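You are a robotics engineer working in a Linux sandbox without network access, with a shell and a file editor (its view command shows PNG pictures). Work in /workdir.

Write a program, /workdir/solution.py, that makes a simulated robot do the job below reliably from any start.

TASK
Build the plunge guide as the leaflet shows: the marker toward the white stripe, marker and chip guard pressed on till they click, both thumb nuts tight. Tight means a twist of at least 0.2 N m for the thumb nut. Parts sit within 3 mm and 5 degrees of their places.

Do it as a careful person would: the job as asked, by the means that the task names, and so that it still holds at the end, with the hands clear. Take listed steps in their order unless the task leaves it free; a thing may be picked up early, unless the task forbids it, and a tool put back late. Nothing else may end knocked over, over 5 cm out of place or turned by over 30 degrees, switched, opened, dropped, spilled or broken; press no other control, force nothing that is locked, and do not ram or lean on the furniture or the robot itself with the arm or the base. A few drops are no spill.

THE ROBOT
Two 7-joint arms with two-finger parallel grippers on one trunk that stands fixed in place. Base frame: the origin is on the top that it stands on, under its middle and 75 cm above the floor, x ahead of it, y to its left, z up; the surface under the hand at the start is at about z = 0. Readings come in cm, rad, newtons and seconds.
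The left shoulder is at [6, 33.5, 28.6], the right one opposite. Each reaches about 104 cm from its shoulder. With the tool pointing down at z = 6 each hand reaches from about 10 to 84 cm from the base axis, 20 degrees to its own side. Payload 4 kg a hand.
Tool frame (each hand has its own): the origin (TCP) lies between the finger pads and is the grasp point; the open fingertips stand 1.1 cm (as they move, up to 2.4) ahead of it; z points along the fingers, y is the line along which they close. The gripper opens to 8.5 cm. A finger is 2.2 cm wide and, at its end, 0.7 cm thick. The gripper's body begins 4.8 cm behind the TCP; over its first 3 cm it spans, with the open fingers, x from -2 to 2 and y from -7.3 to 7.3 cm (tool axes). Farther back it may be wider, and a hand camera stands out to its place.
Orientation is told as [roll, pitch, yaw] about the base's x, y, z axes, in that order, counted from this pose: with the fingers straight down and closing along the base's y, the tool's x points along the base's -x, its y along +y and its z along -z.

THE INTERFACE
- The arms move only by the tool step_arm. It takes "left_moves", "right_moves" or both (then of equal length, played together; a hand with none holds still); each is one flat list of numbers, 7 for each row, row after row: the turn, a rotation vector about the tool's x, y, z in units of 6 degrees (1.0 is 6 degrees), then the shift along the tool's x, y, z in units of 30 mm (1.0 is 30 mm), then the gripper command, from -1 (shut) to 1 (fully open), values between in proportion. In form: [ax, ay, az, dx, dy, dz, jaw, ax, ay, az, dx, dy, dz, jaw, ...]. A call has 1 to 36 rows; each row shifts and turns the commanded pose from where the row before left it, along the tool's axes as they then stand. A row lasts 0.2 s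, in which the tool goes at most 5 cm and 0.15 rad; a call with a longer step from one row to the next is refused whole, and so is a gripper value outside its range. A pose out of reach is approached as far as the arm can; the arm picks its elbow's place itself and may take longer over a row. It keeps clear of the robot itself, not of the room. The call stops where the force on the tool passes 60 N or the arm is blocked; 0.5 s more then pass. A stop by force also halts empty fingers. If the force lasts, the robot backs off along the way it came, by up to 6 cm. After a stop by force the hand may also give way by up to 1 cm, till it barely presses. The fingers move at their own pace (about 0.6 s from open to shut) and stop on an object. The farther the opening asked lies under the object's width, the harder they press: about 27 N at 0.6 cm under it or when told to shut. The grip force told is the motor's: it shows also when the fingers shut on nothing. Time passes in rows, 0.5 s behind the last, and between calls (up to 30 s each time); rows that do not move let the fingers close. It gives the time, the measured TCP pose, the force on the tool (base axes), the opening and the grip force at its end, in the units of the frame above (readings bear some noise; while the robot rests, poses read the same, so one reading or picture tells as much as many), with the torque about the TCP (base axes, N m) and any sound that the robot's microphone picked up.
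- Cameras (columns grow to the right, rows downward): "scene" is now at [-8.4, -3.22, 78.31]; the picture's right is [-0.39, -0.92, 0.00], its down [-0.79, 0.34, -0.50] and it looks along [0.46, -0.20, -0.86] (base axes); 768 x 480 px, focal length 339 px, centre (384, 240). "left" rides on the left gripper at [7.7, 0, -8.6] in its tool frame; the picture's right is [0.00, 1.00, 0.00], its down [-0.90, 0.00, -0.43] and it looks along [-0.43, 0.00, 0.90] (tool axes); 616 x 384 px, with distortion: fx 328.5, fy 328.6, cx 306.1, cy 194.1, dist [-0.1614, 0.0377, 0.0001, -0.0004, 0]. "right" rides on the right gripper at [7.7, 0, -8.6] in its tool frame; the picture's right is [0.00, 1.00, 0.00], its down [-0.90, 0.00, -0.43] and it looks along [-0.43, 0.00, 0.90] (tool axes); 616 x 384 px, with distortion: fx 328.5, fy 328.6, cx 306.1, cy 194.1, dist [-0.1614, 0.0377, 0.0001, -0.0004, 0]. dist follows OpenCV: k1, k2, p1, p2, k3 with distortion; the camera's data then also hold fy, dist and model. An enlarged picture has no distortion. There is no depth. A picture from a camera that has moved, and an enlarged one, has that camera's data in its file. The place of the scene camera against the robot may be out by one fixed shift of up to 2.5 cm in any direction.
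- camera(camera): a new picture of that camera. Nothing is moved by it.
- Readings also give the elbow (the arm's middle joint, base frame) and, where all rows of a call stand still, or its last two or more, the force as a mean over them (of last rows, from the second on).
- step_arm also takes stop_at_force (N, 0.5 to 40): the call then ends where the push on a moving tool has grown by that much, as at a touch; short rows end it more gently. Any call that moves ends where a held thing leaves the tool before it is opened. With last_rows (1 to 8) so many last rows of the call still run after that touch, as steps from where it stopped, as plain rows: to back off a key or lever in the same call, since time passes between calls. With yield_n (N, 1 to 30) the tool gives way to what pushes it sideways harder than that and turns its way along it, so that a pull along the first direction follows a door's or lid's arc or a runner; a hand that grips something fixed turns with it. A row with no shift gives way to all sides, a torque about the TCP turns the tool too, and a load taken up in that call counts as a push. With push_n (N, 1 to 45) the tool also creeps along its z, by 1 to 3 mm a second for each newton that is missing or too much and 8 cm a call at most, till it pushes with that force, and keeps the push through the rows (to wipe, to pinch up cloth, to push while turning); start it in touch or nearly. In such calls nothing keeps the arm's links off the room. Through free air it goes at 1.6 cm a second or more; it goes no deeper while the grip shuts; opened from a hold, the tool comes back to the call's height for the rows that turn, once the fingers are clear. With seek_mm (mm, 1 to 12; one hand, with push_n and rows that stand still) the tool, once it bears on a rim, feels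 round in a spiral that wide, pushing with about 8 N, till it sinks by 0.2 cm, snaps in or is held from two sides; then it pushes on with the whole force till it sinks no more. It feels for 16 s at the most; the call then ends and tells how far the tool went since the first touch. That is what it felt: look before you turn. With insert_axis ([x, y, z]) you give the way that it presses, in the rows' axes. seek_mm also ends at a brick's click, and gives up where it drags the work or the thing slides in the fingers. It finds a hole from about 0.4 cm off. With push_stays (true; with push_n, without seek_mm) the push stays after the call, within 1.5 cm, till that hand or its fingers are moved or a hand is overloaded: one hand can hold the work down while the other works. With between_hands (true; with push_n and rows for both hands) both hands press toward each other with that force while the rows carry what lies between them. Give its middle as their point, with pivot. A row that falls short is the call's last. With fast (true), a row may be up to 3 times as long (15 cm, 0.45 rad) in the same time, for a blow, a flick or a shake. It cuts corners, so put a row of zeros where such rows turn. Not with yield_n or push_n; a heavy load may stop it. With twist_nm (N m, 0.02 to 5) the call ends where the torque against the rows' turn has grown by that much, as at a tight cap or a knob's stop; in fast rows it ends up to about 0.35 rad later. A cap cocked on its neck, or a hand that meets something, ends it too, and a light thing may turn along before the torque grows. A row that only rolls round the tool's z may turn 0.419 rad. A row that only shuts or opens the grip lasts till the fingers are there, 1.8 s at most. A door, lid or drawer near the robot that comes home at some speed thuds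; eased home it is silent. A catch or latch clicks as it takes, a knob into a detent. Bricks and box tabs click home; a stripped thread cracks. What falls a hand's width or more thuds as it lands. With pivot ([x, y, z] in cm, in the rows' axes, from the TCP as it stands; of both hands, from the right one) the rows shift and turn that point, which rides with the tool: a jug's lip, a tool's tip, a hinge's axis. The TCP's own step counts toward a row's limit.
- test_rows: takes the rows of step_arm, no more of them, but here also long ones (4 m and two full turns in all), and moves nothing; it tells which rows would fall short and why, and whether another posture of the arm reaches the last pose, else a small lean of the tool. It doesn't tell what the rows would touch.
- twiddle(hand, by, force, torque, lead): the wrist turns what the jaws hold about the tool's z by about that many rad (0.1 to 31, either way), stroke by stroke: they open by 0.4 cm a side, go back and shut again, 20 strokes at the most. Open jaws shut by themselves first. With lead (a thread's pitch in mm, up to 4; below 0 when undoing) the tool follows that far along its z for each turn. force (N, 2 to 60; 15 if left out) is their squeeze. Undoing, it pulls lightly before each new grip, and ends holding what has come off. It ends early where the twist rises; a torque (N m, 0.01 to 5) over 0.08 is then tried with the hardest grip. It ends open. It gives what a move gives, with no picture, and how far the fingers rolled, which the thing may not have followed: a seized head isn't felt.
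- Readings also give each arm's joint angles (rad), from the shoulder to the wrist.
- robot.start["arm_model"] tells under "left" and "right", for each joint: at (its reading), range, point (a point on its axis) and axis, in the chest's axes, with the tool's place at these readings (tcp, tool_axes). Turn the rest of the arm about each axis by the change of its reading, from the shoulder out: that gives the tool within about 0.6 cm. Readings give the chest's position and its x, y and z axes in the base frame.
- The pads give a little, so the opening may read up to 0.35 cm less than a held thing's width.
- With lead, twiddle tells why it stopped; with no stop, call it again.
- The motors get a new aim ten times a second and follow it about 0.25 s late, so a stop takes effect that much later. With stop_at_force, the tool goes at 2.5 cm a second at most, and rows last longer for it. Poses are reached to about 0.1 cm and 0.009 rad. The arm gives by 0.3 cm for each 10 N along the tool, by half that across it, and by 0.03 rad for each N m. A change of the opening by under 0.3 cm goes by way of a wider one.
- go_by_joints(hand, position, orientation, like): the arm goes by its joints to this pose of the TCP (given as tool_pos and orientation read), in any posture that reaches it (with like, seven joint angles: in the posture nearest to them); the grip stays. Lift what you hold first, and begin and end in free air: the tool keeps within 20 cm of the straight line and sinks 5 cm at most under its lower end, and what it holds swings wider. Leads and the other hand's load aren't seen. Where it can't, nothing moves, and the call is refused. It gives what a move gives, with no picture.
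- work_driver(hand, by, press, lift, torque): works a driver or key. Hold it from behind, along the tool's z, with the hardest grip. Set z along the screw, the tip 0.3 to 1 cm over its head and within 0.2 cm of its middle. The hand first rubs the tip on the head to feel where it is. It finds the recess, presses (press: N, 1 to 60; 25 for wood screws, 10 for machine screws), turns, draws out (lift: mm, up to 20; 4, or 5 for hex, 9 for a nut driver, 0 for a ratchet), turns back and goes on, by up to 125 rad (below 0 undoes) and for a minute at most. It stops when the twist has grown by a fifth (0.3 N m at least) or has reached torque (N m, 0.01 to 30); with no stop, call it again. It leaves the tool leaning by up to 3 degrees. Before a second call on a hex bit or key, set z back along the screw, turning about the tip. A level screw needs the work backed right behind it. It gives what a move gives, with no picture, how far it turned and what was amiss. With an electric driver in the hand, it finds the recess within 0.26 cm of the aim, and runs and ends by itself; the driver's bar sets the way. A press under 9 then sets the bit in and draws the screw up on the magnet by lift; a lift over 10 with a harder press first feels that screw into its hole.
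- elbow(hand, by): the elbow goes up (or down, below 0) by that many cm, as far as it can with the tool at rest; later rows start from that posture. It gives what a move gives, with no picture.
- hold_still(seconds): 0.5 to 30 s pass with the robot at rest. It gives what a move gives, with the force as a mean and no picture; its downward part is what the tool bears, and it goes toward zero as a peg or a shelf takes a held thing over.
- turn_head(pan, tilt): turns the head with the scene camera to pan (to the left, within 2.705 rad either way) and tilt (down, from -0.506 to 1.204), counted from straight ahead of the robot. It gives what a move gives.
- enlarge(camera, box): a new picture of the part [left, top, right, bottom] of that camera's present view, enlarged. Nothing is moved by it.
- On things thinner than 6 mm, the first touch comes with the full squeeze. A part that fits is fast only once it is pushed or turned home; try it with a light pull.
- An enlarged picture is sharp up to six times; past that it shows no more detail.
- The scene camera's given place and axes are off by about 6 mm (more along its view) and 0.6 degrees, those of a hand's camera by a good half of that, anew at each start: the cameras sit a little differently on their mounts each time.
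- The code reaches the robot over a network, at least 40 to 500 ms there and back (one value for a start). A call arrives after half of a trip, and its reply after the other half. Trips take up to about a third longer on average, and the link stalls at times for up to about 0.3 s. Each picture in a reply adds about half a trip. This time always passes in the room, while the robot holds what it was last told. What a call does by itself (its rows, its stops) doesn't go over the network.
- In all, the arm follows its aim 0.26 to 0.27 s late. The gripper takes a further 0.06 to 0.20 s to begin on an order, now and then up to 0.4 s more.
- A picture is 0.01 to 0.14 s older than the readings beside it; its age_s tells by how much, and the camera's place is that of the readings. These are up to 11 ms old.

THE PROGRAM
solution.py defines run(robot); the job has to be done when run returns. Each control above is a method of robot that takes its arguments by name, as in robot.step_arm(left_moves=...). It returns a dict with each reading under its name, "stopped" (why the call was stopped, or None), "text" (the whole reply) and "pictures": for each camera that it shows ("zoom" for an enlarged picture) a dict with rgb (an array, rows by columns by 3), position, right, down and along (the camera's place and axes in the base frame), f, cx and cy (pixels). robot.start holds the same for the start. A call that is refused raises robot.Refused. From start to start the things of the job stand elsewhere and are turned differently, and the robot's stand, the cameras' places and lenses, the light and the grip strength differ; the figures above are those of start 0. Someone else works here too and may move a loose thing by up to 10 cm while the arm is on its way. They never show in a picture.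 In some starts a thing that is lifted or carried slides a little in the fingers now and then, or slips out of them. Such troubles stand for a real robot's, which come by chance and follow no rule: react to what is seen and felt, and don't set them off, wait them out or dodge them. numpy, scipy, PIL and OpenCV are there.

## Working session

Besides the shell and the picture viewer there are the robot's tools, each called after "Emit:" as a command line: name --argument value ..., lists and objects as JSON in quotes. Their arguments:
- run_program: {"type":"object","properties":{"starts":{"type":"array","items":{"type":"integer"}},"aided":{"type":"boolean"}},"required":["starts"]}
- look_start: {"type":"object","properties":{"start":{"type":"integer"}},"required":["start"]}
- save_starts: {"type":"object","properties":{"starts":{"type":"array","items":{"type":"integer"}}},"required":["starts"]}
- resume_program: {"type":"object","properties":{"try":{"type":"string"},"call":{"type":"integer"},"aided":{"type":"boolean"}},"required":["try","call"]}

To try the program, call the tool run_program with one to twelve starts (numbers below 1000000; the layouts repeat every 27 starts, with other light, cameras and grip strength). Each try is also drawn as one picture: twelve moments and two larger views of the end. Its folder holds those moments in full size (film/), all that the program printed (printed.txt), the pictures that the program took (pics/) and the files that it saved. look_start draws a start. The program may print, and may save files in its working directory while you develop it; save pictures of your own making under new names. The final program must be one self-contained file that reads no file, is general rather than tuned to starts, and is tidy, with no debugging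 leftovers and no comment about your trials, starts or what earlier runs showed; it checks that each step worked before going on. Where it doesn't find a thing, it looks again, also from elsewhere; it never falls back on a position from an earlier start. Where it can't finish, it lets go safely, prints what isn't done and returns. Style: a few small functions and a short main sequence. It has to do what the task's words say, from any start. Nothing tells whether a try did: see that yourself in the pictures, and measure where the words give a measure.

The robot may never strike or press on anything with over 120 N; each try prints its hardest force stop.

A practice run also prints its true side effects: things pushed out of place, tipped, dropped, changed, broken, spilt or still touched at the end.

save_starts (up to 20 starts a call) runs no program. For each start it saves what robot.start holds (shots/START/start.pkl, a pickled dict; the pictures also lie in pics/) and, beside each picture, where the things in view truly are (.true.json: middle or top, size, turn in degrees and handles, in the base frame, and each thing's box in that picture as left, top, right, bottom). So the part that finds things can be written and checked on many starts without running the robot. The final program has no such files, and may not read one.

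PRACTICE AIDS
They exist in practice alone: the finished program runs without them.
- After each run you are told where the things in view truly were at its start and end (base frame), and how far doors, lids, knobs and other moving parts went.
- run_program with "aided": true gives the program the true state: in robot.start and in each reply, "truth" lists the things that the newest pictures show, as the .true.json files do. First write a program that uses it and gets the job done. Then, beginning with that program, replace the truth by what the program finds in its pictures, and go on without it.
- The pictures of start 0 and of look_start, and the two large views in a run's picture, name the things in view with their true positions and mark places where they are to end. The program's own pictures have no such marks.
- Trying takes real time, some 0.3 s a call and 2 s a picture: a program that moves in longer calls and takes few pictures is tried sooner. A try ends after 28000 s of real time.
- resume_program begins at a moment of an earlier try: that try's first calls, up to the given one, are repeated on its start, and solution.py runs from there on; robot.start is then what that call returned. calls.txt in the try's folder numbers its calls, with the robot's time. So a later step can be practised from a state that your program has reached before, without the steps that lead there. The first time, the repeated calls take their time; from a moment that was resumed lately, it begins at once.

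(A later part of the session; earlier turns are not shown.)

View /tmp/a.png

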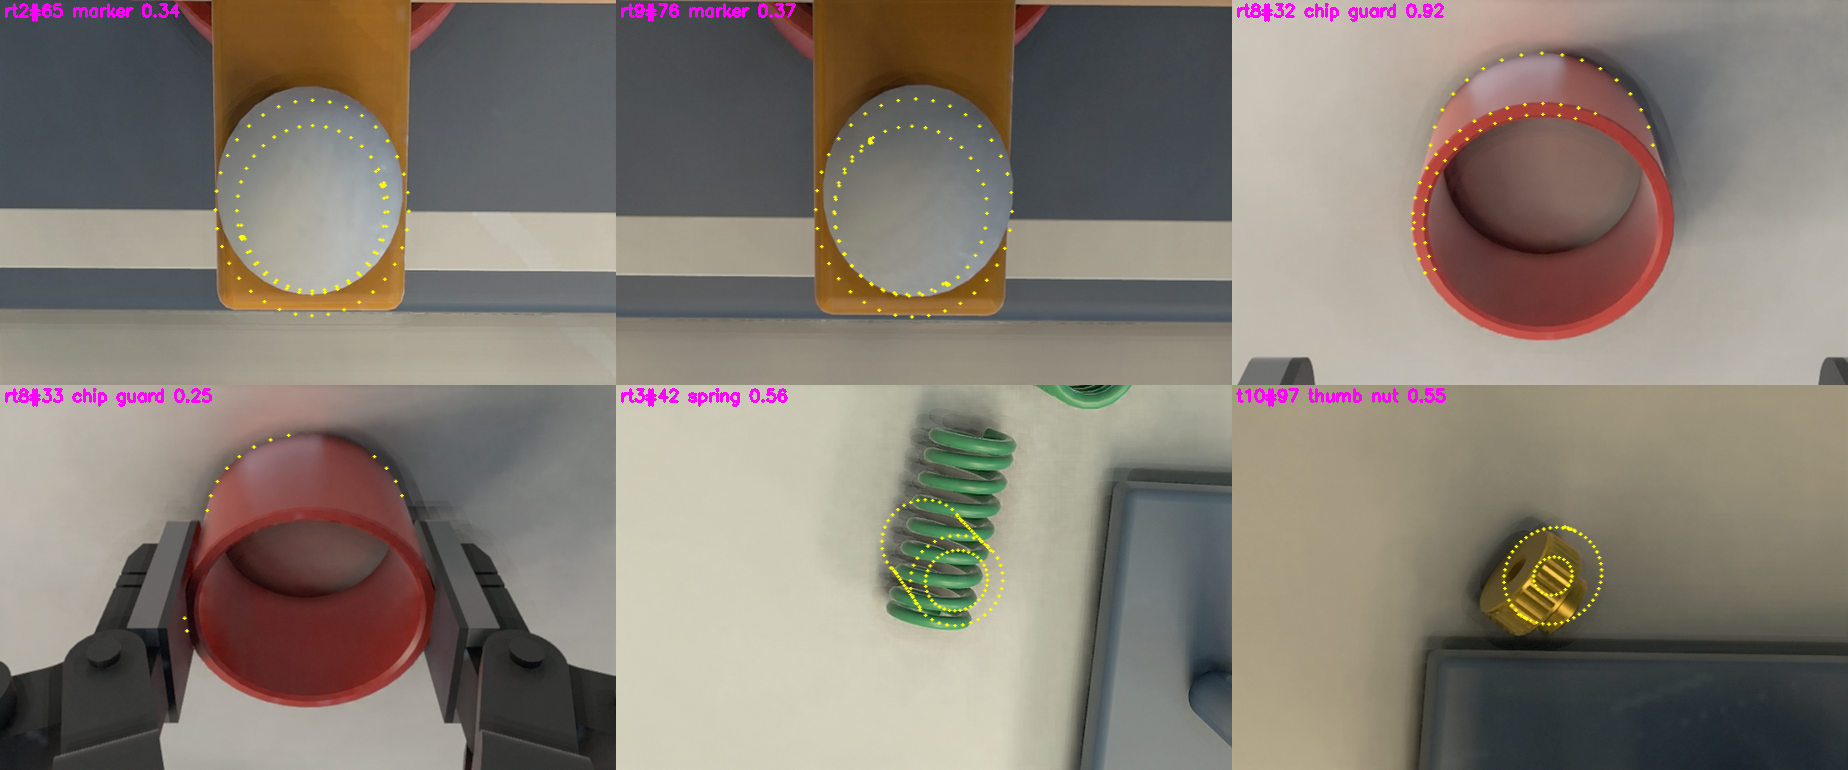

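```bash
cd /workdir; ls; wc -l src/*.py dev/*.py; cat mk.sh; cat src/a_geometry.py src/b_parts.py
```

```text
dev
lg.sh
mk.sh
mont.py
pics
runs
shots
solution.py
src
start0
  125 src/a_geometry.py
  106 src/b_parts.py
  176 src/c_sight.py
   88 src/d_body.py
  124 src/e_hand.py
  165 src/f_bench.py
   78 src/g_plans.py
  173 src/h_steps.py
   33 dev/common.py
   18 dev/e1.py
   25 dev/e2.py
   31 dev/e3.py
   14 dev/e4.py
    7 dev/ed.py
   69 dev/fit.py
   11 dev/k1.py
    5 dev/kin.py
   80 dev/lib0.py
    9 dev/m1.py
   34 dev/m2.py
   16 dev/m3.py
   16 dev/m4.py
   37 dev/m5.py
   23 dev/m6.py
   19 dev/odd.py
   33 dev/plans.py
    7 dev/quick.py
   27 dev/reach.py
   40 dev/refine.py
    8 dev/sf.py
   10 dev/show.py
   22 dev/t_survey.py
   17 dev/top.py
   65 dev/wrap.py
 1711 total
#!/bin/sh
cd /workdir
python3 - "$@" <<'P'
import glob,sys
t='\n\n\n'.join(open(f).read().strip('\n') for f in sorted(glob.glob('src/*.py')))+'\n'
for a in sys.argv[1:]: t+=open(f'dev/{a}.py').read()
compile(t,'solution.py','exec'); open('solution.py','w').write(t); print(t.count('\n'),'lines')
P
"""Builds the plunge guide of the leaflet.

Lengths are in cm, poses are 4 x 4 matrices in the base frame. Every part is
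found by fitting a model of its edges to the hand cameras' pictures.
"""
from contextlib import suppress
from copy import copy
from dataclasses import dataclass
from itertools import islice, product

import cv2
import numpy as np
from numpy.linalg import inv, norm
from scipy.optimize import least_squares
from scipy.spatial.transform import Rotation


class Trouble(Exception):
    """A step didn't work."""


# ---------------------------------------------------------------- geometry

def pose(x=0.0, y=0.0, z=0.0, yaw=0.0, pitch=0.0, roll=0.0):
    (cy, cp, cr), (sy, sp, sr) = np.cos([yaw, pitch, roll]), np.sin([yaw, pitch, roll])
    return np.array([[cy * cp, cy * sp * sr - sy * cr, cy * sp * cr + sy * sr, x],
                     [sy * cp, sy * sp * sr + cy * cr, sy * sp * cr - cy * sr, y],
                     [-sp, cp * sr, cp * cr, z], [0, 0, 0, 1]])


def poses(xs, ys, yaws=(0,)):
    """Level poses on a grid."""
    frames = np.tile([pose(yaw=yaw) for yaw in yaws], (len(xs), len(ys), 1, 1, 1))
    frames[..., 0, 3], frames[..., 1, 3] = np.reshape(xs, (-1, 1, 1)), np.reshape(ys, (-1, 1))
    return frames.reshape(-1, 4, 4)


def apply(frame, points):
    return points @ frame[..., :3, :3].swapaxes(-1, -2) + (frame[:, None, :3, 3] if frame.ndim > 2 else frame[:3, 3])


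def raised(frame, by):
    return pose(z=by) @ frame


def yaw_of(frame):
    return np.arctan2(frame[1, 0], frame[0, 0])


def turn_between(a, b):
    return Rotation.from_matrix(a[:3, :3].T @ b[:3, :3]).as_rotvec()


def apart(a, b):
    return norm(a[:3, 3] - b[:3, 3])


def unit(v):
    return v / np.maximum(norm(v, axis=-1, keepdims=True), 1e-9)


def pieces(items, size):
    return [items[first:first + size] for first in range(0, len(items), size)]


def block(hx, hy, z0, z1, x=0.0, y=0.0, radius=0.0):
    """An upright solid: a frame at its middle, its half sizes and the radius laid round them."""
    return pose(x, y, (z0 + z1) / 2), np.array([hx, hy, (z1 - z0) / 2, radius])


def drum(radius, z0, z1, x=0.0, y=0.0):
    return block(0, 0, z0, z1, x, y, radius)


def rod(a, b, radius):
    d = np.subtract(b, a)
    frame = pose(*a, yaw=np.arctan2(d[1], d[0]), pitch=np.arctan2(np.hypot(d[0], d[1]), d[2]))
    return moved(frame, [drum(radius, 0, norm(d))])[0]


def moved(frame, solids):
    return [(frame @ at, size) for at, size in solids]


def corners(solids):
    """Points round the upper and the lower rim of each solid."""
    a = np.arange(0.5, 12) * np.pi / 6
    around = np.array([(x, y, z) for x, y in zip(np.cos(a), np.sin(a)) for z in (-1, 1)])
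    return np.vstack([apply(at, np.sign(around) * size[:3] + around * (size[3], size[3], 0)) for at, size in solids])


def distances(points, solids):
    """How far each point lies outside each solid."""
    frames, sizes = (np.array(column) for column in zip(*solids))
    local = np.abs((points - frames[:, None, :3, 3]) @ frames[:, :3, :3]) - sizes[:, None, :3]
    flat = norm(np.maximum(local[..., :2], 0), axis=-1) + np.minimum(local[..., :2].max(-1), 0)
    both = np.stack([flat - sizes[:, 3:], local[..., 2]], -1)
    return norm(np.maximum(both, 0), axis=-1) + np.minimum(both.max(-1), 0)


# An edge model has a row for each point: place, direction and the signed radius
# of a round surface about it, whose outline is what the camera sees (0 for a sharp edge).

def ring(radius, z, x=0.0, y=0.0, wire=0.0, count=36):
    a = np.linspace(0, 2 * np.pi, count, endpoint=False)
    c, s, o = np.cos(a), np.sin(a), np.ones(count)
    return np.c_[x + radius * c, y + radius * s, z * o, -s, c, 0 * o, wire * o]


def line(a, b, count=12, wire=0.0):
    d = np.subtract(b, a)
    places = a + (np.arange(count)[:, None] + 0.5) / count * d
    return np.c_[places, np.tile(unit(d), (count, 1)), np.full(count, wire)]


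def flanks(radius, z0, z1, x=0.0, y=0.0, count=6):
    return np.vstack([line((x, y, z0), (x, y, z1), count, wire) for wire in (radius, -radius)])


def outline(x0, x1, y0, y1, z, wire=0.0, spacing=0.6):
    ends = np.array([(x0, y0, z), (x1, y0, z), (x1, y1, z), (x0, y1, z)])
    return np.vstack([line(a, b, max(4, int(norm(b - a) / spacing)), -wire)
                      for a, b in zip(ends, np.roll(ends, -1, 0))])


# ---------------------------------------------------------------- the parts

@dataclass
class Kind:
    """A kind of part, in a frame under its middle."""
    edges: list
    solids: list
    colour: str
    width: float = 0.0      # between the fingers
    tips: float = 0.0       # how high on it the fingertips end
    turns: tuple = ()       # the turns in which it looks the same; none given for a round part
    lies: float = 0.0       # how high over the table it is laid out
    leans: float = 0.0      # and how far it may lean there

    def __post_init__(self):
        self.edges = np.vstack(self.edges)
        self.height = max(at[2, 3] + size[2] for at, size in self.solids)
        inside = np.array(list(product((-0.85, -0.3, 0.3, 0.85), (-0.8, 0, 0.8), (-0.6, 0.8))))
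        self.body = np.vstack([apply(at, inside * (size[:3] + (0.7 * size[3], 0.7 * size[3], 0)))
                               for at, size in self.solids[:2 if self.height < 7 else 1]])


PLATE, SHOULDER, POST_TOP, POSTS = 1.8, 15.0, 17.2, (-5.5, 5.5)
CARRIAGE_SEAT, PIN_Y = 7.3, -4.1

SHEET = pose(y=-9.65, roll=-0.55)
PRINT = np.vstack([line((x, 0, 0.9), (x, 0, 27.4), 15) for x in (-21, -19.9, -9.95, 0, 9.95, 19.9, 21)]
                  + [line((-19.9, 0, z), (19.9, 0, z), 20) for z in (0, 0.9, 9.7, 18.6)]
                  + [line((10.5, 0, z), (19.5, 0, z), 8) for z in (1.8, 7.9)])

KINDS = {
    "leaflet": Kind([np.c_[apply(SHEET, PRINT[:, :3]), PRINT[:, 3:6] @ SHEET[:3, :3].T, PRINT[:, 6]]],
                    moved(SHEET @ pose(y=0.3), [block(21, 0, 0, 31.5, radius=1.0)]), "grey", turns=(0,)),
    "base": Kind(
        [outline(-7, 7, -4.91, -4.11, PLATE + 0.01, spacing=0.35), ring(1.0, PLATE, count=20),
         outline(-8.4, 8.4, -5.4, 5.4, PLATE - 0.1, wire=0.1, spacing=1.2)]
        + [ring(0.3, POST_TOP, x, count=20) for x in POSTS] + [flanks(0.7, 8, 14.7, x) for x in POSTS],
        [block(8.5, 5.5, 0, PLATE)] + [drum(0.7, 0, SHOULDER, x) for x in POSTS]
        + [drum(0.4, SHOULDER, POST_TOP, x) for x in POSTS], "slate", turns=(0,)),
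    "drill bush": Kind(
        [ring(1.305, 2.8), ring(0.585, 2.8, count=24), flanks(1.36, 1.5, 2.7), ring(1.345, 1.42, count=24),
         flanks(0.89, 0.1, 1.3, count=3)],
        [drum(1.35, 1.4, 2.8), drum(0.89, 0, 1.4)], "grey", 2.7, 1.95),
    "chip guard": Kind(
        [ring(2.437, 3.4, count=48), ring(2.236, 3.4, count=48), flanks(2.45, 0.1, 3.3), ring(2.45, 0)],
        [drum(2.45, 0, 3.4)], "red", 4.9, 1.2),
    "spring": Kind(
        [ring(0.96, 5.15, wire=0.185), ring(0.96, 5.15, wire=-0.185), ring(0.96, 0.35, wire=-0.185),
         flanks(1.12, 0.3, 5.1, count=14)],
        [drum(1.12, 0, 5.15)], "green", 2.3, 4.1),
    "carriage": Kind(
        [ring(1.3, 3), outline(-7.1, 7.1, -1.77, 1.77, 2.84, wire=0.16)] + [ring(0.865, 3, x) for x in POSTS]
        + [outline(-7.26, 7.26, -1.94, 1.94, 0.1, spacing=1.5), outline(-1.08, 1.08, -5.18, -1.9, 1.0)],
        [block(7.28, 1.96, 0, 3), block(1.1, 1.6, 0, 1.05, y=-3.6)], "orange", 4.0, 1.25, (0,)),
    "marker": Kind(
        [ring(0, 2.39, wire=0.95), flanks(0.8, 0.1, 1.1), ring(0.8, 0.02), ring(0.79, 1.14)],
        [drum(0.8, 0, 1.15), drum(0.65, 1.7, 3.1), drum(0.2, 3.1, 3.35)], "grey", 1.9, 1.1),
    "bearing": Kind(
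        [ring(1.55, 2.4), ring(1.28, 2.4), ring(0.8, 2.4, count=24), ring(0.634, 2.4, count=20),
         flanks(1.59, 1.3, 2.3, count=4), ring(1.585, 1.22, count=24)],
        [drum(1.6, 1.2, 2.4), drum(1.2, 0, 1.2)], "grey", 3.2, 1.4),
    "stand": Kind([outline(-2.76, 2.76, -2.76, 2.76, 5.8, wire=0.2), outline(-2.93, 2.93, -2.93, 2.93, 0.1, spacing=1.2)],
                  [block(2.97, 2.97, 0, 6)], "wood", turns=tuple(np.arange(4) * np.pi / 2)),
    "spindle": Kind(
        [ring(1.06, 10.35), flanks(1.1, 9.1, 10.3), ring(1.1, 9.02), ring(0.35, 14.4, count=18), flanks(0.51, 10.6, 14.2),
         flanks(0.5, 4.8, 9.0, count=12), flanks(0.39, 0.3, 4.3, count=8), ring(0.38, 0.1, count=16)],
        [drum(0.4, 0, 9.0), drum(1.08, 9.0, 10.35), drum(0.42, 10.35, 14.4)], "grey", 1.05, 11.9, lies=0.6, leans=0.015),
    "bridge": Kind(
        [ring(0.95, 1.2), outline(-7.1, 7.1, -1.5, 1.5, 1.0, wire=0.2),
         outline(-7.27, 7.27, -1.67, 1.67, 0.05, spacing=1.5)] + [ring(0.465, 1.2, x, count=24) for x in POSTS],
        [block(7.3, 1.7, 0, 1.2)], "slate", 3.4, 0.15, (0, np.pi), 1.0),
    "rest": Kind([outline(-3.5, 3.5, -2.5, 2.5, 1)], [block(0.5, 2.5, 0, 0.95, x) for x in (-3, 3)], "wood"),
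    "thumb nut": Kind(
        [ring(1.305, 1.8, count=48), ring(0.515, 1.8, count=24), flanks(1.32, 0.7, 1.7, count=4)],
        [drum(1.35, 0.6, 1.8), drum(0.9, 0, 0.6)], "brass", 2.7, 0.45),
}


@dataclass(eq=False)
class Part:
    """A part, its place in the base's frame, and how far above that it meets what it goes on."""
    name: str
    seat: tuple = None
    entry: float = 0.0
    drops: tuple = (0,)     # how high over its place it may be let go, to slide down the posts
    at: np.ndarray = None
    done: bool = False

    def __post_init__(self):
        self.kind = copy(KINDS[self.name])

    def solids(self, at=None):
        return moved(self.at if at is None else at, self.kind.solids)


def parts_in_order():
    return [Part("drill bush", (0, 0, PLATE - 1.4), 1.8), Part("chip guard", (0, 0, PLATE), 1.4),
            *(Part("spring", (x, 0, PLATE), POST_TOP - PLATE, (4.8,)) for x in POSTS),
            Part("carriage", (0, 0, CARRIAGE_SEAT), POST_TOP - CARRIAGE_SEAT, (0.5, 1.7, 3.0)),
            Part("marker", (0, PIN_Y, CARRIAGE_SEAT + 1.2), 1.0),
            Part("bearing", (0, 0, CARRIAGE_SEAT + 1.8), 1.2),
            Part("spindle", (0, 0, CARRIAGE_SEAT + 4.2 - 9.0), 9.0),
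            Part("bridge", (0, 0, SHOULDER), POST_TOP - SHOULDER),
            *(Part("thumb nut", (x, 0, SHOULDER + 1.2), 1.0) for x in POSTS)]
```

```bash
cd /workdir; cat src/c_sight.py src/d_body.py
```

```text
# ---------------------------------------------------------------- pictures

# Colours as log red/green and log green/blue, against the table's.
COLOURS = {"green": (-0.56, 0.31), "red": (0.6, 0.04), "brass": (0.22, 0.85), "orange": (0.41, 0.72),
           "wood": (0.26, 0.26), "slate": (-0.11, -0.16)}


def sample(image, pixels, way=cv2.INTER_LINEAR):
    values = [cv2.remap(image, some[None], None, way)[0] for some in pieces(pixels.reshape(-1, 2).astype(np.float32), 30000)]
    return np.concatenate(values).reshape(pixels.shape[:-1] + image.shape[2:])


class Picture:
    """A picture from a hand's camera, with its edges worked out."""

    def __init__(self, data, hand):
        self.hand, self.rgb = hand, data["rgb"].astype(np.float32)
        self.given = pose(*data["position"])
        self.given[:3, :3] = Rotation.from_matrix(np.transpose([data["right"], data["down"], data["along"]])).as_matrix()
        self.focal, self.centre = np.array([data["f"], data.get("fy", data["f"])]), np.array([data["cx"], data["cy"]])
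        self.lens, self.size = data.get("dist", (0, 0)), np.array(self.rgb.shape[1::-1])
        self.fingers = moved(hand.at, finger_solids(hand.width))
        shade = cv2.GaussianBlur(np.sqrt(self.rgb + 4), (0, 0), 0.7)
        dx, dy = (cv2.Sobel(shade, -1, *order, scale=1 / 8) for order in ((1, 0), (0, 1)))
        self.slope = np.dstack([dx * dx - dy * dy, 2 * dx * dy, dx * dx + dy * dy]).reshape(*dx.shape, 3).sum(-1)

    @property
    def camera(self):
        return self.given @ self.hand.mount

    def lens_pixels(self, local):
        flat = local[..., :2] / np.maximum(local[..., 2:], 0.1)
        r2 = np.minimum((flat ** 2).sum(-1, keepdims=True), 2.0)
        return flat * (1 + self.lens[0] * r2 + self.lens[1] * r2 ** 2) * self.focal + self.centre

    def pixels(self, points):
        return self.lens_pixels(apply(inv(self.camera), points))

    def scale(self, point):
        """Pixels to the cm at a point."""
        return self.focal[0] / max(apply(inv(self.camera), point)[2], 1)

    def trace(self, edges, frames):
        """For an edge model at one pose or many: its pixels, their normals, and its points as the camera has them."""
        local = (inv(self.camera) @ frames).astype(np.float32 if frames.ndim > 2 else float)
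        edges = edges.astype(local.dtype)
        places = apply(local, edges[:, :3])
        side = unit(np.cross(edges[:, 3:6] @ local[..., :3, :3].swapaxes(-1, -2), places))
        places = places + side * edges[:, 6:]
        return self.lens_pixels(places), unit(side[..., :2]), places

    def shows(self, points, solids):
        """Which points are in the picture, and not behind a solid or a finger."""
        rays = unit(self.camera[:3, 3] - points)
        gone, free = np.full((len(points), 1), 0.3), np.ones(len(points), bool)
        for _ in range(20):
            room = distances(points + rays * gone, solids + self.fingers).min(0)
            free &= room > -0.04
            gone = np.minimum(gone + np.maximum(room, 0.25)[:, None], 99)
        return free & (np.abs(self.pixels(points) - self.size / 2) < self.size / 2 - 3).all(-1)

    def shown(self, edges, frame, solids):
        return edges[self.shows(apply(self.camera, self.trace(edges, frame)[2]), solids)]

    def agreement(self, edges, frames, blur, soft=0.0):
        """How well the picture's edges run along a model's, at each of many poses. Soft ones can be discounted."""
        ways = self.slope[..., :2] / (self.slope[..., 2:] + 0.08)
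        ways = cv2.GaussianBlur(ways, (0, 0), blur) - soft * cv2.GaussianBlur(ways, (0, 0), 2.5 * blur)
        scores = []
        for some in pieces(frames, 500):
            pixels, normals, _ = self.trace(edges, some)
            scores.append((sample(ways, pixels) * doubled(normals)).sum(-1).mean(-1))
        return np.concatenate(scores)

    def nearest_edges(self, edges, frame, reach):
        """For each point of a model the edge within reach across it, its normal, and how clear it is."""
        pixels, normals, _ = self.trace(edges, frame)
        across = np.arange(-np.ceil(reach) - 4, np.ceil(reach) + 4.1, 0.5)
        slope = sample(self.slope, pixels[:, None] + normals[:, None] * across[:, None], cv2.INTER_CUBIC)
        strength = np.sqrt(np.maximum((slope[..., :2] * doubled(normals)[:, None]).sum(-1), 0))
        before, here, after = strength[:, :-2], strength[:, 1:-1], strength[:, 2:]
        sharp = np.maximum(here - 1.3 * cv2.erode(here, np.ones((1, 17))) - 0.06, 0) * (here >= before) * (here >= after)
        peaks = np.sqrt(sharp) * np.exp(-(across[1:-1] / reach) ** 2)
        best = np.arange(len(edges)), peaks.argmax(1)
        between = 0.25 * (before - after) / np.minimum(before - 2 * here + after, -1e-6)
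        offsets = (across[1:-1] + np.clip(between, -0.5, 0.5))[best]
        return pixels + normals * offsets[:, None], normals, np.minimum(sharp[best] / 0.15, 1)

    def cue(self, colour, solids):
        """How far each pixel of a wide picture, beside the solids, has a colour. Grey is detail without colour."""
        level = np.log(cv2.GaussianBlur(self.rgb, (0, 0), 0.7) + 8)
        tint = -np.diff(level - np.median(level[40:240, 100:-100], axis=(0, 1)))
        if colour == "grey":
            detail = cv2.blur(np.sqrt(self.slope[..., 2]), (7, 7))
            cue = np.clip(detail / 0.4 - 0.5, 0, 1) * np.clip(2 - norm(tint, axis=-1) / 0.16, 0, 1)
        else:
            x, y = np.divide(COLOURS[colour], np.square(COLOURS[colour]).sum())
            cue = np.clip(2.5 * (tint @ (x, y) - 2 * np.abs(tint @ (-y, x))) - 0.3, 0, 1).astype(np.float32)
        for solid in solids + self.fingers:
            local = apply(inv(self.camera), corners([solid]))
            if local[:, 2].min() > 1:
                cv2.fillConvexPoly(cue, cv2.convexHull(self.lens_pixels(local).astype(np.int32)), 0)
        return cue


def doubled(normals):
    x, y = normals[..., 0], normals[..., 1]
    return np.stack([x * x - y * y, 2 * x * y], -1)


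def fit(picture, edges, guess, spread, solids, reach=0.2, about=0.0):
    """Moves a model from a guess onto a picture's edges; gives its pose and the share of its edges that was met.

    The spread tells how far x, y, z, yaw, pitch and roll may be out; the model turns about the height given.
    """
    seen, scale = picture.shown(edges, guess, solids), picture.scale(apply(guess, edges[:, :3].mean(0)))
    if len(seen) < 9:
        return guess, 0.0

    def placed(values):
        return guess @ pose(z=about) @ pose(*values * spread) @ pose(z=-about)

    def misses(values):
        return ((picture.trace(seen, placed(values))[0] - found) * normals).sum(1) / scale

    values, blur = np.zeros(6), np.hypot(0.018, 0.4 / scale)
    for reach in np.geomspace(reach, 0.05, 5):
        found, normals, clear = picture.nearest_edges(seen, placed(values), max(reach * scale, 1.5))
        for _ in range(3):
            miss = misses(values)
            slopes = np.array([misses(values + step) - miss for step in np.eye(6) * 1e-3]) / 1e-3
            weighted = slopes * clear / (blur ** 2 + (miss * 0.05 / reach) ** 2) * 20 / len(miss)
            values -= np.linalg.solve(weighted @ slopes.T + np.eye(6), weighted @ miss + values)
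    return placed(values), np.sum(clear * (np.abs(misses(values)) < 2.2 * blur)) / max(len(seen), 0.3 * len(edges))


def align(picture, edges, guess, frames, blur, solids):
    """Of many poses round a guess, the one at which a model's edges best run along the picture's."""
    seen = picture.shown(edges, guess, solids)
    if len(seen) < 8:
        return guess
    return frames[picture.agreement(seen, frames, blur * picture.scale(guess[:3, 3]), 0.8).argmax()]


def locate(picture, thing, guess, span, solids):
    """Fits a thing that stands within a span of a guess. A camera that isn't calibrated may misjudge its height too."""
    kind, shifts = thing.kind, np.linspace(-span, span, 17)
    frames = guess @ poses(shifts, shifts, np.radians(np.arange(-5, 6) * 0.8) if kind.turns else (0,))
    spread = (0.4, 0.4, 0, 0.05 * bool(kind.turns), kind.leans, kind.leans)
    if not picture.hand.calibrated:
        ray, spread = unit((picture.camera - guess)[:3, 3]), (0.5, 0.5, 0.5, 0.03, 0.01, 0.01)
        frames = np.vstack([pose(*ray * depth) @ frames for depth in np.linspace(-1.2, 1.2, 5)])
    guess = align(picture, kind.edges, guess, frames, span / 12, solids + thing.solids(guess))
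    return fit(picture, kind.edges, guess, spread, solids + thing.solids(guess), about=kind.height / 2)


def candidates(picture, kind, middle, span, solids):
    """The likeliest poses of a kind of part within a span of a place in a wide picture, with their scores."""
    step, cue = 0.6 if kind.turns else 0.25, picture.cue(kind.colour, solids)
    frames = raised(poses(*(np.arange(at - span, at + span, step) for at in middle[:2])), kind.lies)
    near = cv2.blur(cue, (15, 15)) if kind.turns else cv2.dilate(cue, None, iterations=6)
    frames = frames[sample(near, picture.pixels(frames[:, :3, 3] + kind.body.mean(0))) > 0.3]
    if not len(frames):
        return []
    if kind.turns:
        frames = (frames[:, None] @ poses([0], [0], np.arange(0, 2 * np.pi / len(kind.turns), 0.07))).reshape(-1, 4, 4)
    colour = np.concatenate([sample(cue, picture.pixels(apply(some, kind.body))).mean(1) for some in pieces(frames, 9000)])
    likely = np.argsort(colour)[-6000:]
    frames, found = frames[likely], []
    scores = np.sqrt(colour[likely]) * (colour[likely] > 0.25) * picture.agreement(kind.edges[::2], frames, step * 3)
    while len(found) < 3 and scores.max() > 0.1:
        best = frames[scores.argmax()]
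        if distances(apply(best, kind.body), solids).min() > -0.3:
            found.append((scores.max(), best))
        scores[(norm(frames[:, :2, 3] - best[:2, 3], axis=1) < 1.5) & (frames[:, :2, 0] @ best[:2, 0] > 0)] = 0
    return found
# ---------------------------------------------------------------- the robot's body

UPPER_ARM, FOREARM, WRIST = 42.08, 31.43, 30.95
JOINT_LIMITS = np.array([2.8, 2.1, 2.8, 2.49, 2.8, 1.99, 2.75])
DOWN = pose(pitch=np.pi)
CAMERA = np.array([[0, -0.903, -0.43, 7.7], [1, 0, 0, 0], [0, -0.43, 0.903, -8.6], [0, 0, 0, 1]])
MAST = [drum(5.2, 0, 9), block(10, 2.8, 8, 12, x=-1), rod((0, 0, 9), (-16, 0, 72), 2.3), drum(10, 70, 90, x=-15)]
FEET = [drum(radius, z0, z1, 6, y) for y in (33, -33) for radius, z0, z1 in ((4.8, 0, 16), (6, 16, 34))]
TABLE = [block(300, 300, -9, 0)]


def shoulder(sign):
    return np.array([6.0, 33.0 * sign, 28.58])


def joints_for(sign, tool):
    """The elbow-up posture (swing, lift, elbow and three wrist angles) for a tool pose, or None."""
    w = apply(tool, (0, 0, -WRIST)) - shoulder(sign)
    bend = (w @ w - UPPER_ARM ** 2 - FOREARM ** 2) / (2 * UPPER_ARM * FOREARM)
    if abs(bend) > 0.97:
        return None
    swing, elbow = np.arctan2(w[1], w[0]), np.arccos(bend)
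    lift = np.arctan2(np.hypot(w[0], w[1]), w[2]) - np.arctan2(FOREARM * np.sin(elbow), UPPER_ARM + FOREARM * bend)
    m = pose(yaw=swing, pitch=lift + elbow)[:3, :3].T @ tool[:3, :3] * (-1, -1, 1)
    q = np.array([swing, lift, 0, elbow, np.arctan2(m[1, 2], m[0, 2]), np.arccos(np.clip(m[2, 2], -1, 1)),
                  np.arctan2(m[2, 1], -m[2, 0])])
    return q if np.all(np.abs(q) < JOINT_LIMITS) else None


def arm_frames(sign, q):
    """The elbow's, the wrist's and the tool's frame in a posture."""
    elbow = pose(*shoulder(sign), q[0], q[1]) @ pose(z=UPPER_ARM, yaw=q[2], pitch=q[3])
    wrist = elbow @ pose(z=FOREARM, yaw=q[4], pitch=q[5])
    return elbow, wrist, wrist @ pose(z=WRIST, yaw=q[6] + np.pi)


def tip_reach(opening):
    """How far the fingertips stand ahead of the tool's origin."""
    return min(2.4, np.sqrt(5.75 ** 2 - (opening / 2 - 0.55) ** 2) - 3.3)


def hand_balls(opening):
    """The hand as balls (x, y, z, radius) in the tool's frame."""
    tip, half = tip_reach(opening), opening / 2
    finger = [(x, half + r, tip - back, r) for x in (-0.7, 0, 0.7)
              for back, r in ((0.4, 0.4), (1.1, 0.45), (2, 0.55), (3, 0.6))]
    finger += [(x, *np.add((half + 1.3, tip - 4.7), t * np.array([4.2 + 0.2 * half - half, -3.3 - tip])), 1.25)
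               for x in (-0.7, 0.7) for t in (0, 0.33, 0.66, 1)]
    finger += [(0, 2, -6.8, 2), (0, 3.5, -8.3, 2), (-4.3, 0.6, -9.4, 1.25), (-4.3, 0.6, -11, 1.25), (5.3, 2.8, -17.8, 2.4)]
    middle = [(0, 0, -6.8, 2), (8.2, 0, -9.8, 1.9), (6, 0, -11, 1), (5.5, 0, -17.8, 2.4), (0, 0, -12, 4.1)]
    middle += [(0, 0, -back, 4.4 + back / 60) for back in (15, 19, 23, 27, 31)]
    return np.vstack([finger, np.multiply(finger, (1, -1, 1, 1)), middle])


def arm_balls(sign, q, balls):
    """The hand's balls, the forearm and the top of the upper arm in the base frame."""
    elbow, wrist, tool = arm_frames(sign, q)
    links = np.vstack([np.linspace(wrist[:3, 3], elbow[:3, 3], 7), np.linspace(elbow[:3, 3], shoulder(sign), 7)[1:4]])
    return np.vstack([np.c_[apply(tool, balls[:, :3]), balls[:, 3]], np.c_[links, np.full(len(links), 5.5)]])


def arm_solids(sign, q):
    elbow, wrist, tool = (frame[:3, 3] for frame in arm_frames(sign, q))
    return [rod(shoulder(sign), elbow, 6), rod(elbow, wrist, 6), rod(wrist, tool, 6), rod((wrist + tool) / 2, tool, 10)]


def room(sign, postures, balls, solids):
    """The least room between the arm in these postures and each solid."""
    body = np.vstack([arm_balls(sign, q, balls) for q in postures])
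    return (distances(body[:, :3], solids) - body[:, 3]).min(1)


def strain(sign, tools, balls, solids):
    """How awkward these tool poses are for an arm; endless where it can't take them."""
    postures = [joints_for(sign, tool) for tool in tools]
    if any(q is None for q in postures) or np.abs(np.diff(postures, axis=0)).max(initial=0) > 1.5:
        return np.inf
    gaps, q = room(sign, postures, balls, solids), np.abs(postures).max(0)
    if gaps.min() < 0.1:
        return np.inf
    return np.sum(np.maximum(1.6 - gaps, 0) ** 2) + 0.03 * q[6] ** 2 + 3 * np.maximum(q - JOINT_LIMITS + 0.3, 0).sum()


def finger_solids(opening):
    tip, half = tip_reach(opening), opening / 2
    return [solid for sign in (1, -1) for solid in (block(1.15, 0.4, tip - 3.8, tip + 0.05, y=sign * (half + 0.4)),
                                                    block(1.4, 0.8, tip - 6, tip - 2, y=sign * (half + 0.9)),
                                                    rod((0, sign * (half + 1), tip - 5), (0, sign * 5.5, -7), 1.7))]
```

```bash
cd /workdir; cat src/e_hand.py src/f_bench.py
```

```text
# ---------------------------------------------------------------- moving a hand

class Hand:
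    """One arm with its gripper and its camera."""

    def __init__(self, robot, side, sign):
        self.robot, self.side, self.sign = robot, side, sign
        self.mirror = np.array([-sign, 1, sign, 1, sign, 1, sign])
        self.mount = pose()                 # how the camera truly sits against its given place
        self.load, self.held = None, None   # the part in the fingers, and its pose in the tool's frame
        self.seen = None                    # that pose as the camera had it at the grasp
        self.jaw, self.calibrated, self.clicked = 1.0, False, False
        self.read(robot.start)
        self.view = Picture(robot.start["pictures"][side], self)

    def read(self, reply):
        reading = {key.split("_", 1)[1]: value for key, value in reply.items() if key.startswith(self.side + "_")}
        self.at = pose(*reading["tool_pos"], *reading["orientation"][::-1]) @ DOWN
        self.joints, self.width = self.mirror * reading["joint angles"], reading["grip_width"]
        self.clicked |= any(line.startswith("heard") and ("snap" in line or "click" in line)
                            for line in reply["text"].splitlines())
        if self.load:
            self.load.at = self.at @ self.held
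        return reply

    def check_load(self):
        if self.load and self.width < self.load.kind.width - 0.5:
            part, self.load = self.load, None
            part.at = None
            raise Trouble(f"the {part.name} slipped out")

    def check(self, reply):
        self.check_load()
        if reply["stopped"]:
            raise Trouble(f"the {self.side} arm {reply['stopped']}")

    def play(self, rows, **options):
        for some in pieces(rows, 36):
            moves = [float(value) for row in some for value in (*row, self.jaw)]
            reply = self.read(self.robot.step_arm(**{self.side + "_moves": moves}, **options))
            if reply["stopped"]:
                break
        return reply

    def rows(self, path, step):
        """The rows that take the tool along straight lines through these poses."""
        rows = []
        for start, end in zip([self.at, *path], path):
            turn, shift = turn_between(start, end), (end - start)[:3, 3] @ start[:3, :3]
            count = int(max(norm(shift) / step, norm(turn) / 0.145)) + 1
            for done in np.arange(count) / count:
                along = Rotation.from_rotvec(-turn * done).apply(shift)
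                rows.append([*np.degrees(turn) / 6 / count, *along / 3 / count])
        return rows

    def move(self, *path, step=4.0):
        self.check(self.play(self.rows(path, step)))

    def feel(self, goal, force, step=0.25):
        """Moves slowly toward a pose; tells whether it got there without meeting this force."""
        reply = self.play(self.rows([goal], step), stop_at_force=force)
        self.check_load()
        return not reply["stopped"]

    def press(self, force, rows=5, **options):
        self.play([[0] * 6] * rows, push_n=force, insert_axis=(-self.at[2, :3]).tolist(), **options)
        self.check_load()

    def open(self, width):
        self.load, self.jaw = None, float(np.clip(width / 4.25 - 1, -1, 1))
        self.play([[0] * 6])

    def balls(self):
        load = corners(self.load.solids(self.held)) if self.load else ()
        return np.vstack([hand_balls(self.width), *((*point, 0.3) for point in load)])

    def imagine(self, tool):
        """A stand-in for the wide picture that the camera would give with the tool at this pose."""
        view = copy(self.view)
        view.given, view.fingers = tool @ CAMERA, moved(tool, finger_solids(self.width))
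        return view

    def look(self):
        return Picture(self.robot.camera(camera=self.side)["pictures"][self.side], self)

    def look_at(self, solids, margin=0.6):
        """A picture enlarged on these solids."""
        points = corners([(at, size + (0, 0, margin / 2, margin)) for at, size in solids])
        pixels, whole = self.imagine(self.at).pixels(points), self.view.size
        size = whole * np.clip((np.ptp(pixels, axis=0) / whole).max(), 1 / 6, 1)
        corner = np.clip((pixels.min(0) + pixels.max(0) - size) / 2, 0, whole - size)
        box = [int(value) for value in (*corner, *(corner + size))]
        return Picture(self.robot.enlarge(camera=self.side, box=box)["pictures"]["zoom"], self)

    def travel(self, goal, solids):
        """Goes up as far as needed, across, and down to a pose."""
        balls, ways = self.balls(), []
        for height in np.arange(min(self.at[2, 3], goal[2, 3]), 56, 3):
            start, end = (raised(frame, max(height - frame[2, 3], 0)) for frame in (self.at, goal))
            first, last = joints_for(self.sign, start), joints_for(self.sign, end)
            if last is not None:
                first = self.joints if first is None or abs(first[6] - self.joints[6]) > 2 else first
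                postures = np.linspace(first, last, 25)
                ways.append((room(self.sign, postures, balls, solids).min(), start, end, postures))
                if ways[-1][0] > 2.5:
                    break
        gap, start, end, postures = max(ways, key=lambda way: way[0], default=(0,) * 4)
        if gap < 0.3:
            raise Trouble(f"the {self.side} arm has no free way")
        if apart(self.at, start) > 0.1:
            self.move(start)
        if np.ptp(postures, axis=0).max() < 0.4 and apart(start, end) < 16:
            return self.move(end, goal, step=3.0)
        try:
            self.swing(end, postures[-1])
        except self.robot.Refused:
            self.move(*(arm_frames(self.sign, q)[2] for q in postures[2::2]))
        if apart(end, goal) > 0.1:
            self.move(goal)

    def swing(self, goal, posture):
        angles = Rotation.from_matrix((goal @ DOWN)[:3, :3]).as_euler("xyz")
        self.check(self.read(self.robot.go_by_joints(
            hand=self.side, position=goal[:3, 3].tolist(), orientation=angles.tolist(), like=(self.mirror * posture).tolist())))
# ---------------------------------------------------------------- finding things

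SURE, FAIR = 0.72, 0.55     # shares of a model's edges that a picture must show
VIEWS = ((9, 22), (3, 33), (14, 17), (-2, 20), (12, 36))


class Bench:
    """The two hands and all that is known of the things on the table."""

    def __init__(self, robot):
        self.hands = [Hand(robot, "left", 1), Hand(robot, "right", -1)]
        self.base, self.leaflet, self.stand, self.rest = Part("base"), Part("leaflet"), Part("stand"), Part("rest")
        self.parts = parts_in_order()
        self.spindle = next(part for part in self.parts if part.name == "spindle")

    def solids(self, *but):
        things = [self.base, self.leaflet, self.stand, self.rest, *self.parts]
        return MAST + FEET + [solid for thing in things if thing.at is not None and thing not in but
                              for solid in thing.solids()]

    def other(self, hand):
        return self.hands[hand is self.hands[0]]

    def obstacles(self, hand, *but, parked=False):
        other = self.other(hand)
        posture = joints_for(other.sign, self.parking(other)) if parked else other.joints
        return TABLE + self.solids(hand.load, *but) + arm_solids(other.sign, posture)

    def go(self, hand, goal):
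        hand.travel(goal, self.obstacles(hand))

    def parking(self, hand):
        """High up at the hand's own side, but not far past the things on the table."""
        aside = 33 if self.base.at is None else np.clip(hand.sign * self.base.at[1, 3] + 40, 33, 50)
        return pose(40, hand.sign * aside, 50, np.pi) @ DOWN

    def park(self, hand):
        if apart(hand.at, self.parking(hand)) > 2:
            self.go(hand, self.parking(hand))

    def face(self, hand, thing, near):
        """Takes a hand to a pose close to another, from which its camera sees much of a thing."""
        solids, balls, edges = self.obstacles(hand), hand.balls(), thing.kind.edges[::2]

        def cost(view):
            hiding = self.solids(hand.load) + (hand.load.solids(view @ hand.held) if hand.load else [])
            seen = len(hand.imagine(view).shown(edges, thing.at, hiding)) / len(edges)
            return strain(hand.sign, [view], balls, solids) + 0.04 * apart(view, near) - 5 * seen

        shifts = pose(yaw=yaw_of(near)) @ poses((-16, -8, 0, 8, 16), (-9, 0, 9))
        self.go(hand, min((pose(*shift[:3, 3]) @ near for shift in shifts), key=cost))

    def examine(self, hand, thing, guess, span=0.6):
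        """Fits a thing that stands near a guess in an enlarged picture."""
        return locate(hand.look_at(thing.solids(guess), span + 0.3), thing, guess, span, self.solids(thing))

    def confirm(self, hand, thing, guess, span=0.6):
        """Makes a thing's place exact, or forgets it if the thing isn't there."""
        frame, share = self.examine(hand, thing, guess, span)
        thing.at = frame if share > FAIR else None
        if thing.at is None:
            raise Trouble(f"the {thing.name} isn't where it was")

    def search(self, thing, pictures, middle, span):
        """Looks for a thing in wide pictures of hands that still stand where they took them."""
        others = self.solids(thing)
        found = sorted(((score, frame, picture.hand) for picture in pictures
                        for score, frame in candidates(picture, thing.kind, middle, span, others)),
                       key=lambda candidate: -candidate[0])
        best = FAIR
        for score, guess, hand in found[:4]:
            if best > SURE or score < 0.5 * found[0][0]:
                break
            frame, share = self.examine(hand, thing, guess)
            if share > best and distances(apply(frame, thing.kind.body), others).min() > 0:
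                thing.at, best = frame, share
        return best > FAIR

    def overlook(self, middle):
        """Takes both hands to one place after another, and yields their wide pictures."""
        for ahead, aside in VIEWS:
            goals = [pose(max(middle[0] + ahead, 24), middle[1] + hand.sign * aside, 42, np.pi, 0.2) @ DOWN
                     for hand in self.hands]
            pictures = []
            for hand, goal in sorted(zip(self.hands, goals), key=lambda pair: pair[0].sign * (pair[0].at - pair[1])[1, 3]):
                with suppress(Trouble):
                    self.go(hand, goal)
                    pictures.append(hand.look())
            yield pictures

    def find_base(self):
        for pictures in self.overlook((22, 0)):
            if self.search(self.base, pictures, (20, 0), 45):
                self.base.at = pose(*self.base.at[:2, 3], yaw=yaw_of(self.base.at))
                return pictures
        raise Trouble("the base wasn't found")

    def find_leaflet(self, pictures):
        x, y = self.base.at[:2, 3]
        frames = poses(np.arange(x + 12, x + 45, 0.8), np.arange(y - 26, y + 26, 0.8), np.radians(np.arange(-124, -55, 3)))
        for stride, blur, keep in ((5, 3.0, 1500), (1, 2.0, 1)):
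            scores = sum(picture.agreement(self.leaflet.kind.edges[::stride], frames, blur) for picture in pictures)
            frames = frames[np.argsort(scores)[-keep:]]
        self.leaflet.at = frames[0]

    def find_parts(self):
        """Looks for every part whose place isn't known."""
        if self.spindle.at is None and not self.spindle.done:
            self.stand.at = None
        wanted = [self.stand] + [part for part in self.parts if not part.done and part is not self.spindle]
        wanted = sorted((part for part in wanted if part.at is None),
                        key=lambda part: (part.kind.colour == "grey", -part.kind.width))
        for pictures in self.overlook(self.base.at[:2, 3]) if wanted else ():
            for part in wanted:
                if part.at is None and self.search(part, pictures, self.base.at[:2, 3], 52):
                    if part is self.stand:
                        self.spindle.at = raised(part.at, self.spindle.kind.lies)
                    if part.name == "bridge":
                        self.rest.at = raised(part.at, -part.kind.lies)
            if all(part.at is not None for part in wanted):
                return

    def circle_base(self, hand):
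        """Pictures of the base from above, with the wrist turned three ways."""
        balls, solids = hand.balls(), self.obstacles(hand)
        views = [(tilt, self.base.at @ pose(z=9, yaw=yaw) @ DOWN @ pose(pitch=tilt) @ pose(z=-21))
                 for tilt in (0, 0.25, -0.25, 0.5, -0.5) for yaw in np.arange(18) * np.pi / 9]
        views = [(strain(hand.sign, [view], balls, solids) + abs(tilt), view) for tilt, view in views]
        views = [(cost, joints_for(hand.sign, view)[6], view) for cost, view in views if cost < np.inf]
        for wrist in (-1.5, 0, 1.5) if views else ():
            self.go(hand, min(views, key=lambda view: view[0] + (view[1] - wrist) ** 2)[2])
            yield hand.look_at(self.base.solids(), 1.5)

    def calibrate(self, hand):
        """Finds how a hand's camera sits on its mount: so that all its views put the base in one place."""
        points = self.base.kind.edges[::9, :3]

        def misses(values):
            truly = apply(self.base.at @ pose(*values[6:8], yaw=values[8]), points)
            off = [apply(given @ pose(*values[:6]) @ local, points) - truly for given, local in seen]
            return np.r_[np.ravel(off) / 0.05, values[:3] / 0.4, values[3:6] / 0.006]

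        for _ in range(3):
            pictures = list(self.circle_base(hand))
            for span in (1.2, 0.6):
                fits = [(*locate(picture, self.base, self.base.at, span, self.solids(self.base)), picture) for picture in pictures]
                least = max([SURE] + [share - 0.15 for _, share, _ in fits])
                seen = [(picture.given, inv(picture.camera) @ frame) for frame, share, picture in fits if share > least]
                if seen:
                    values = least_squares(misses, np.zeros(9)).x
                    hand.mount, self.base.at = pose(*values[:6]), self.base.at @ pose(*values[6:8], yaw=values[8])
            if len(seen) >= 2 and np.abs(misses(values)).max() < 6:
                hand.calibrated = True
                return self.park(hand)
            self.find_base()
        raise Trouble(f"the {hand.side} camera didn't get to see the base well")

    def survey(self):
        for hand in self.hands:
            hand.move(raised(hand.at, max(44 - hand.at[2, 3], 0)))
        for hand in sorted(self.hands, key=lambda hand: -abs(hand.at[1, 3])):
            self.park(hand)
        self.find_leaflet(self.find_base())
        for hand in self.hands:
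            self.calibrate(hand)
```

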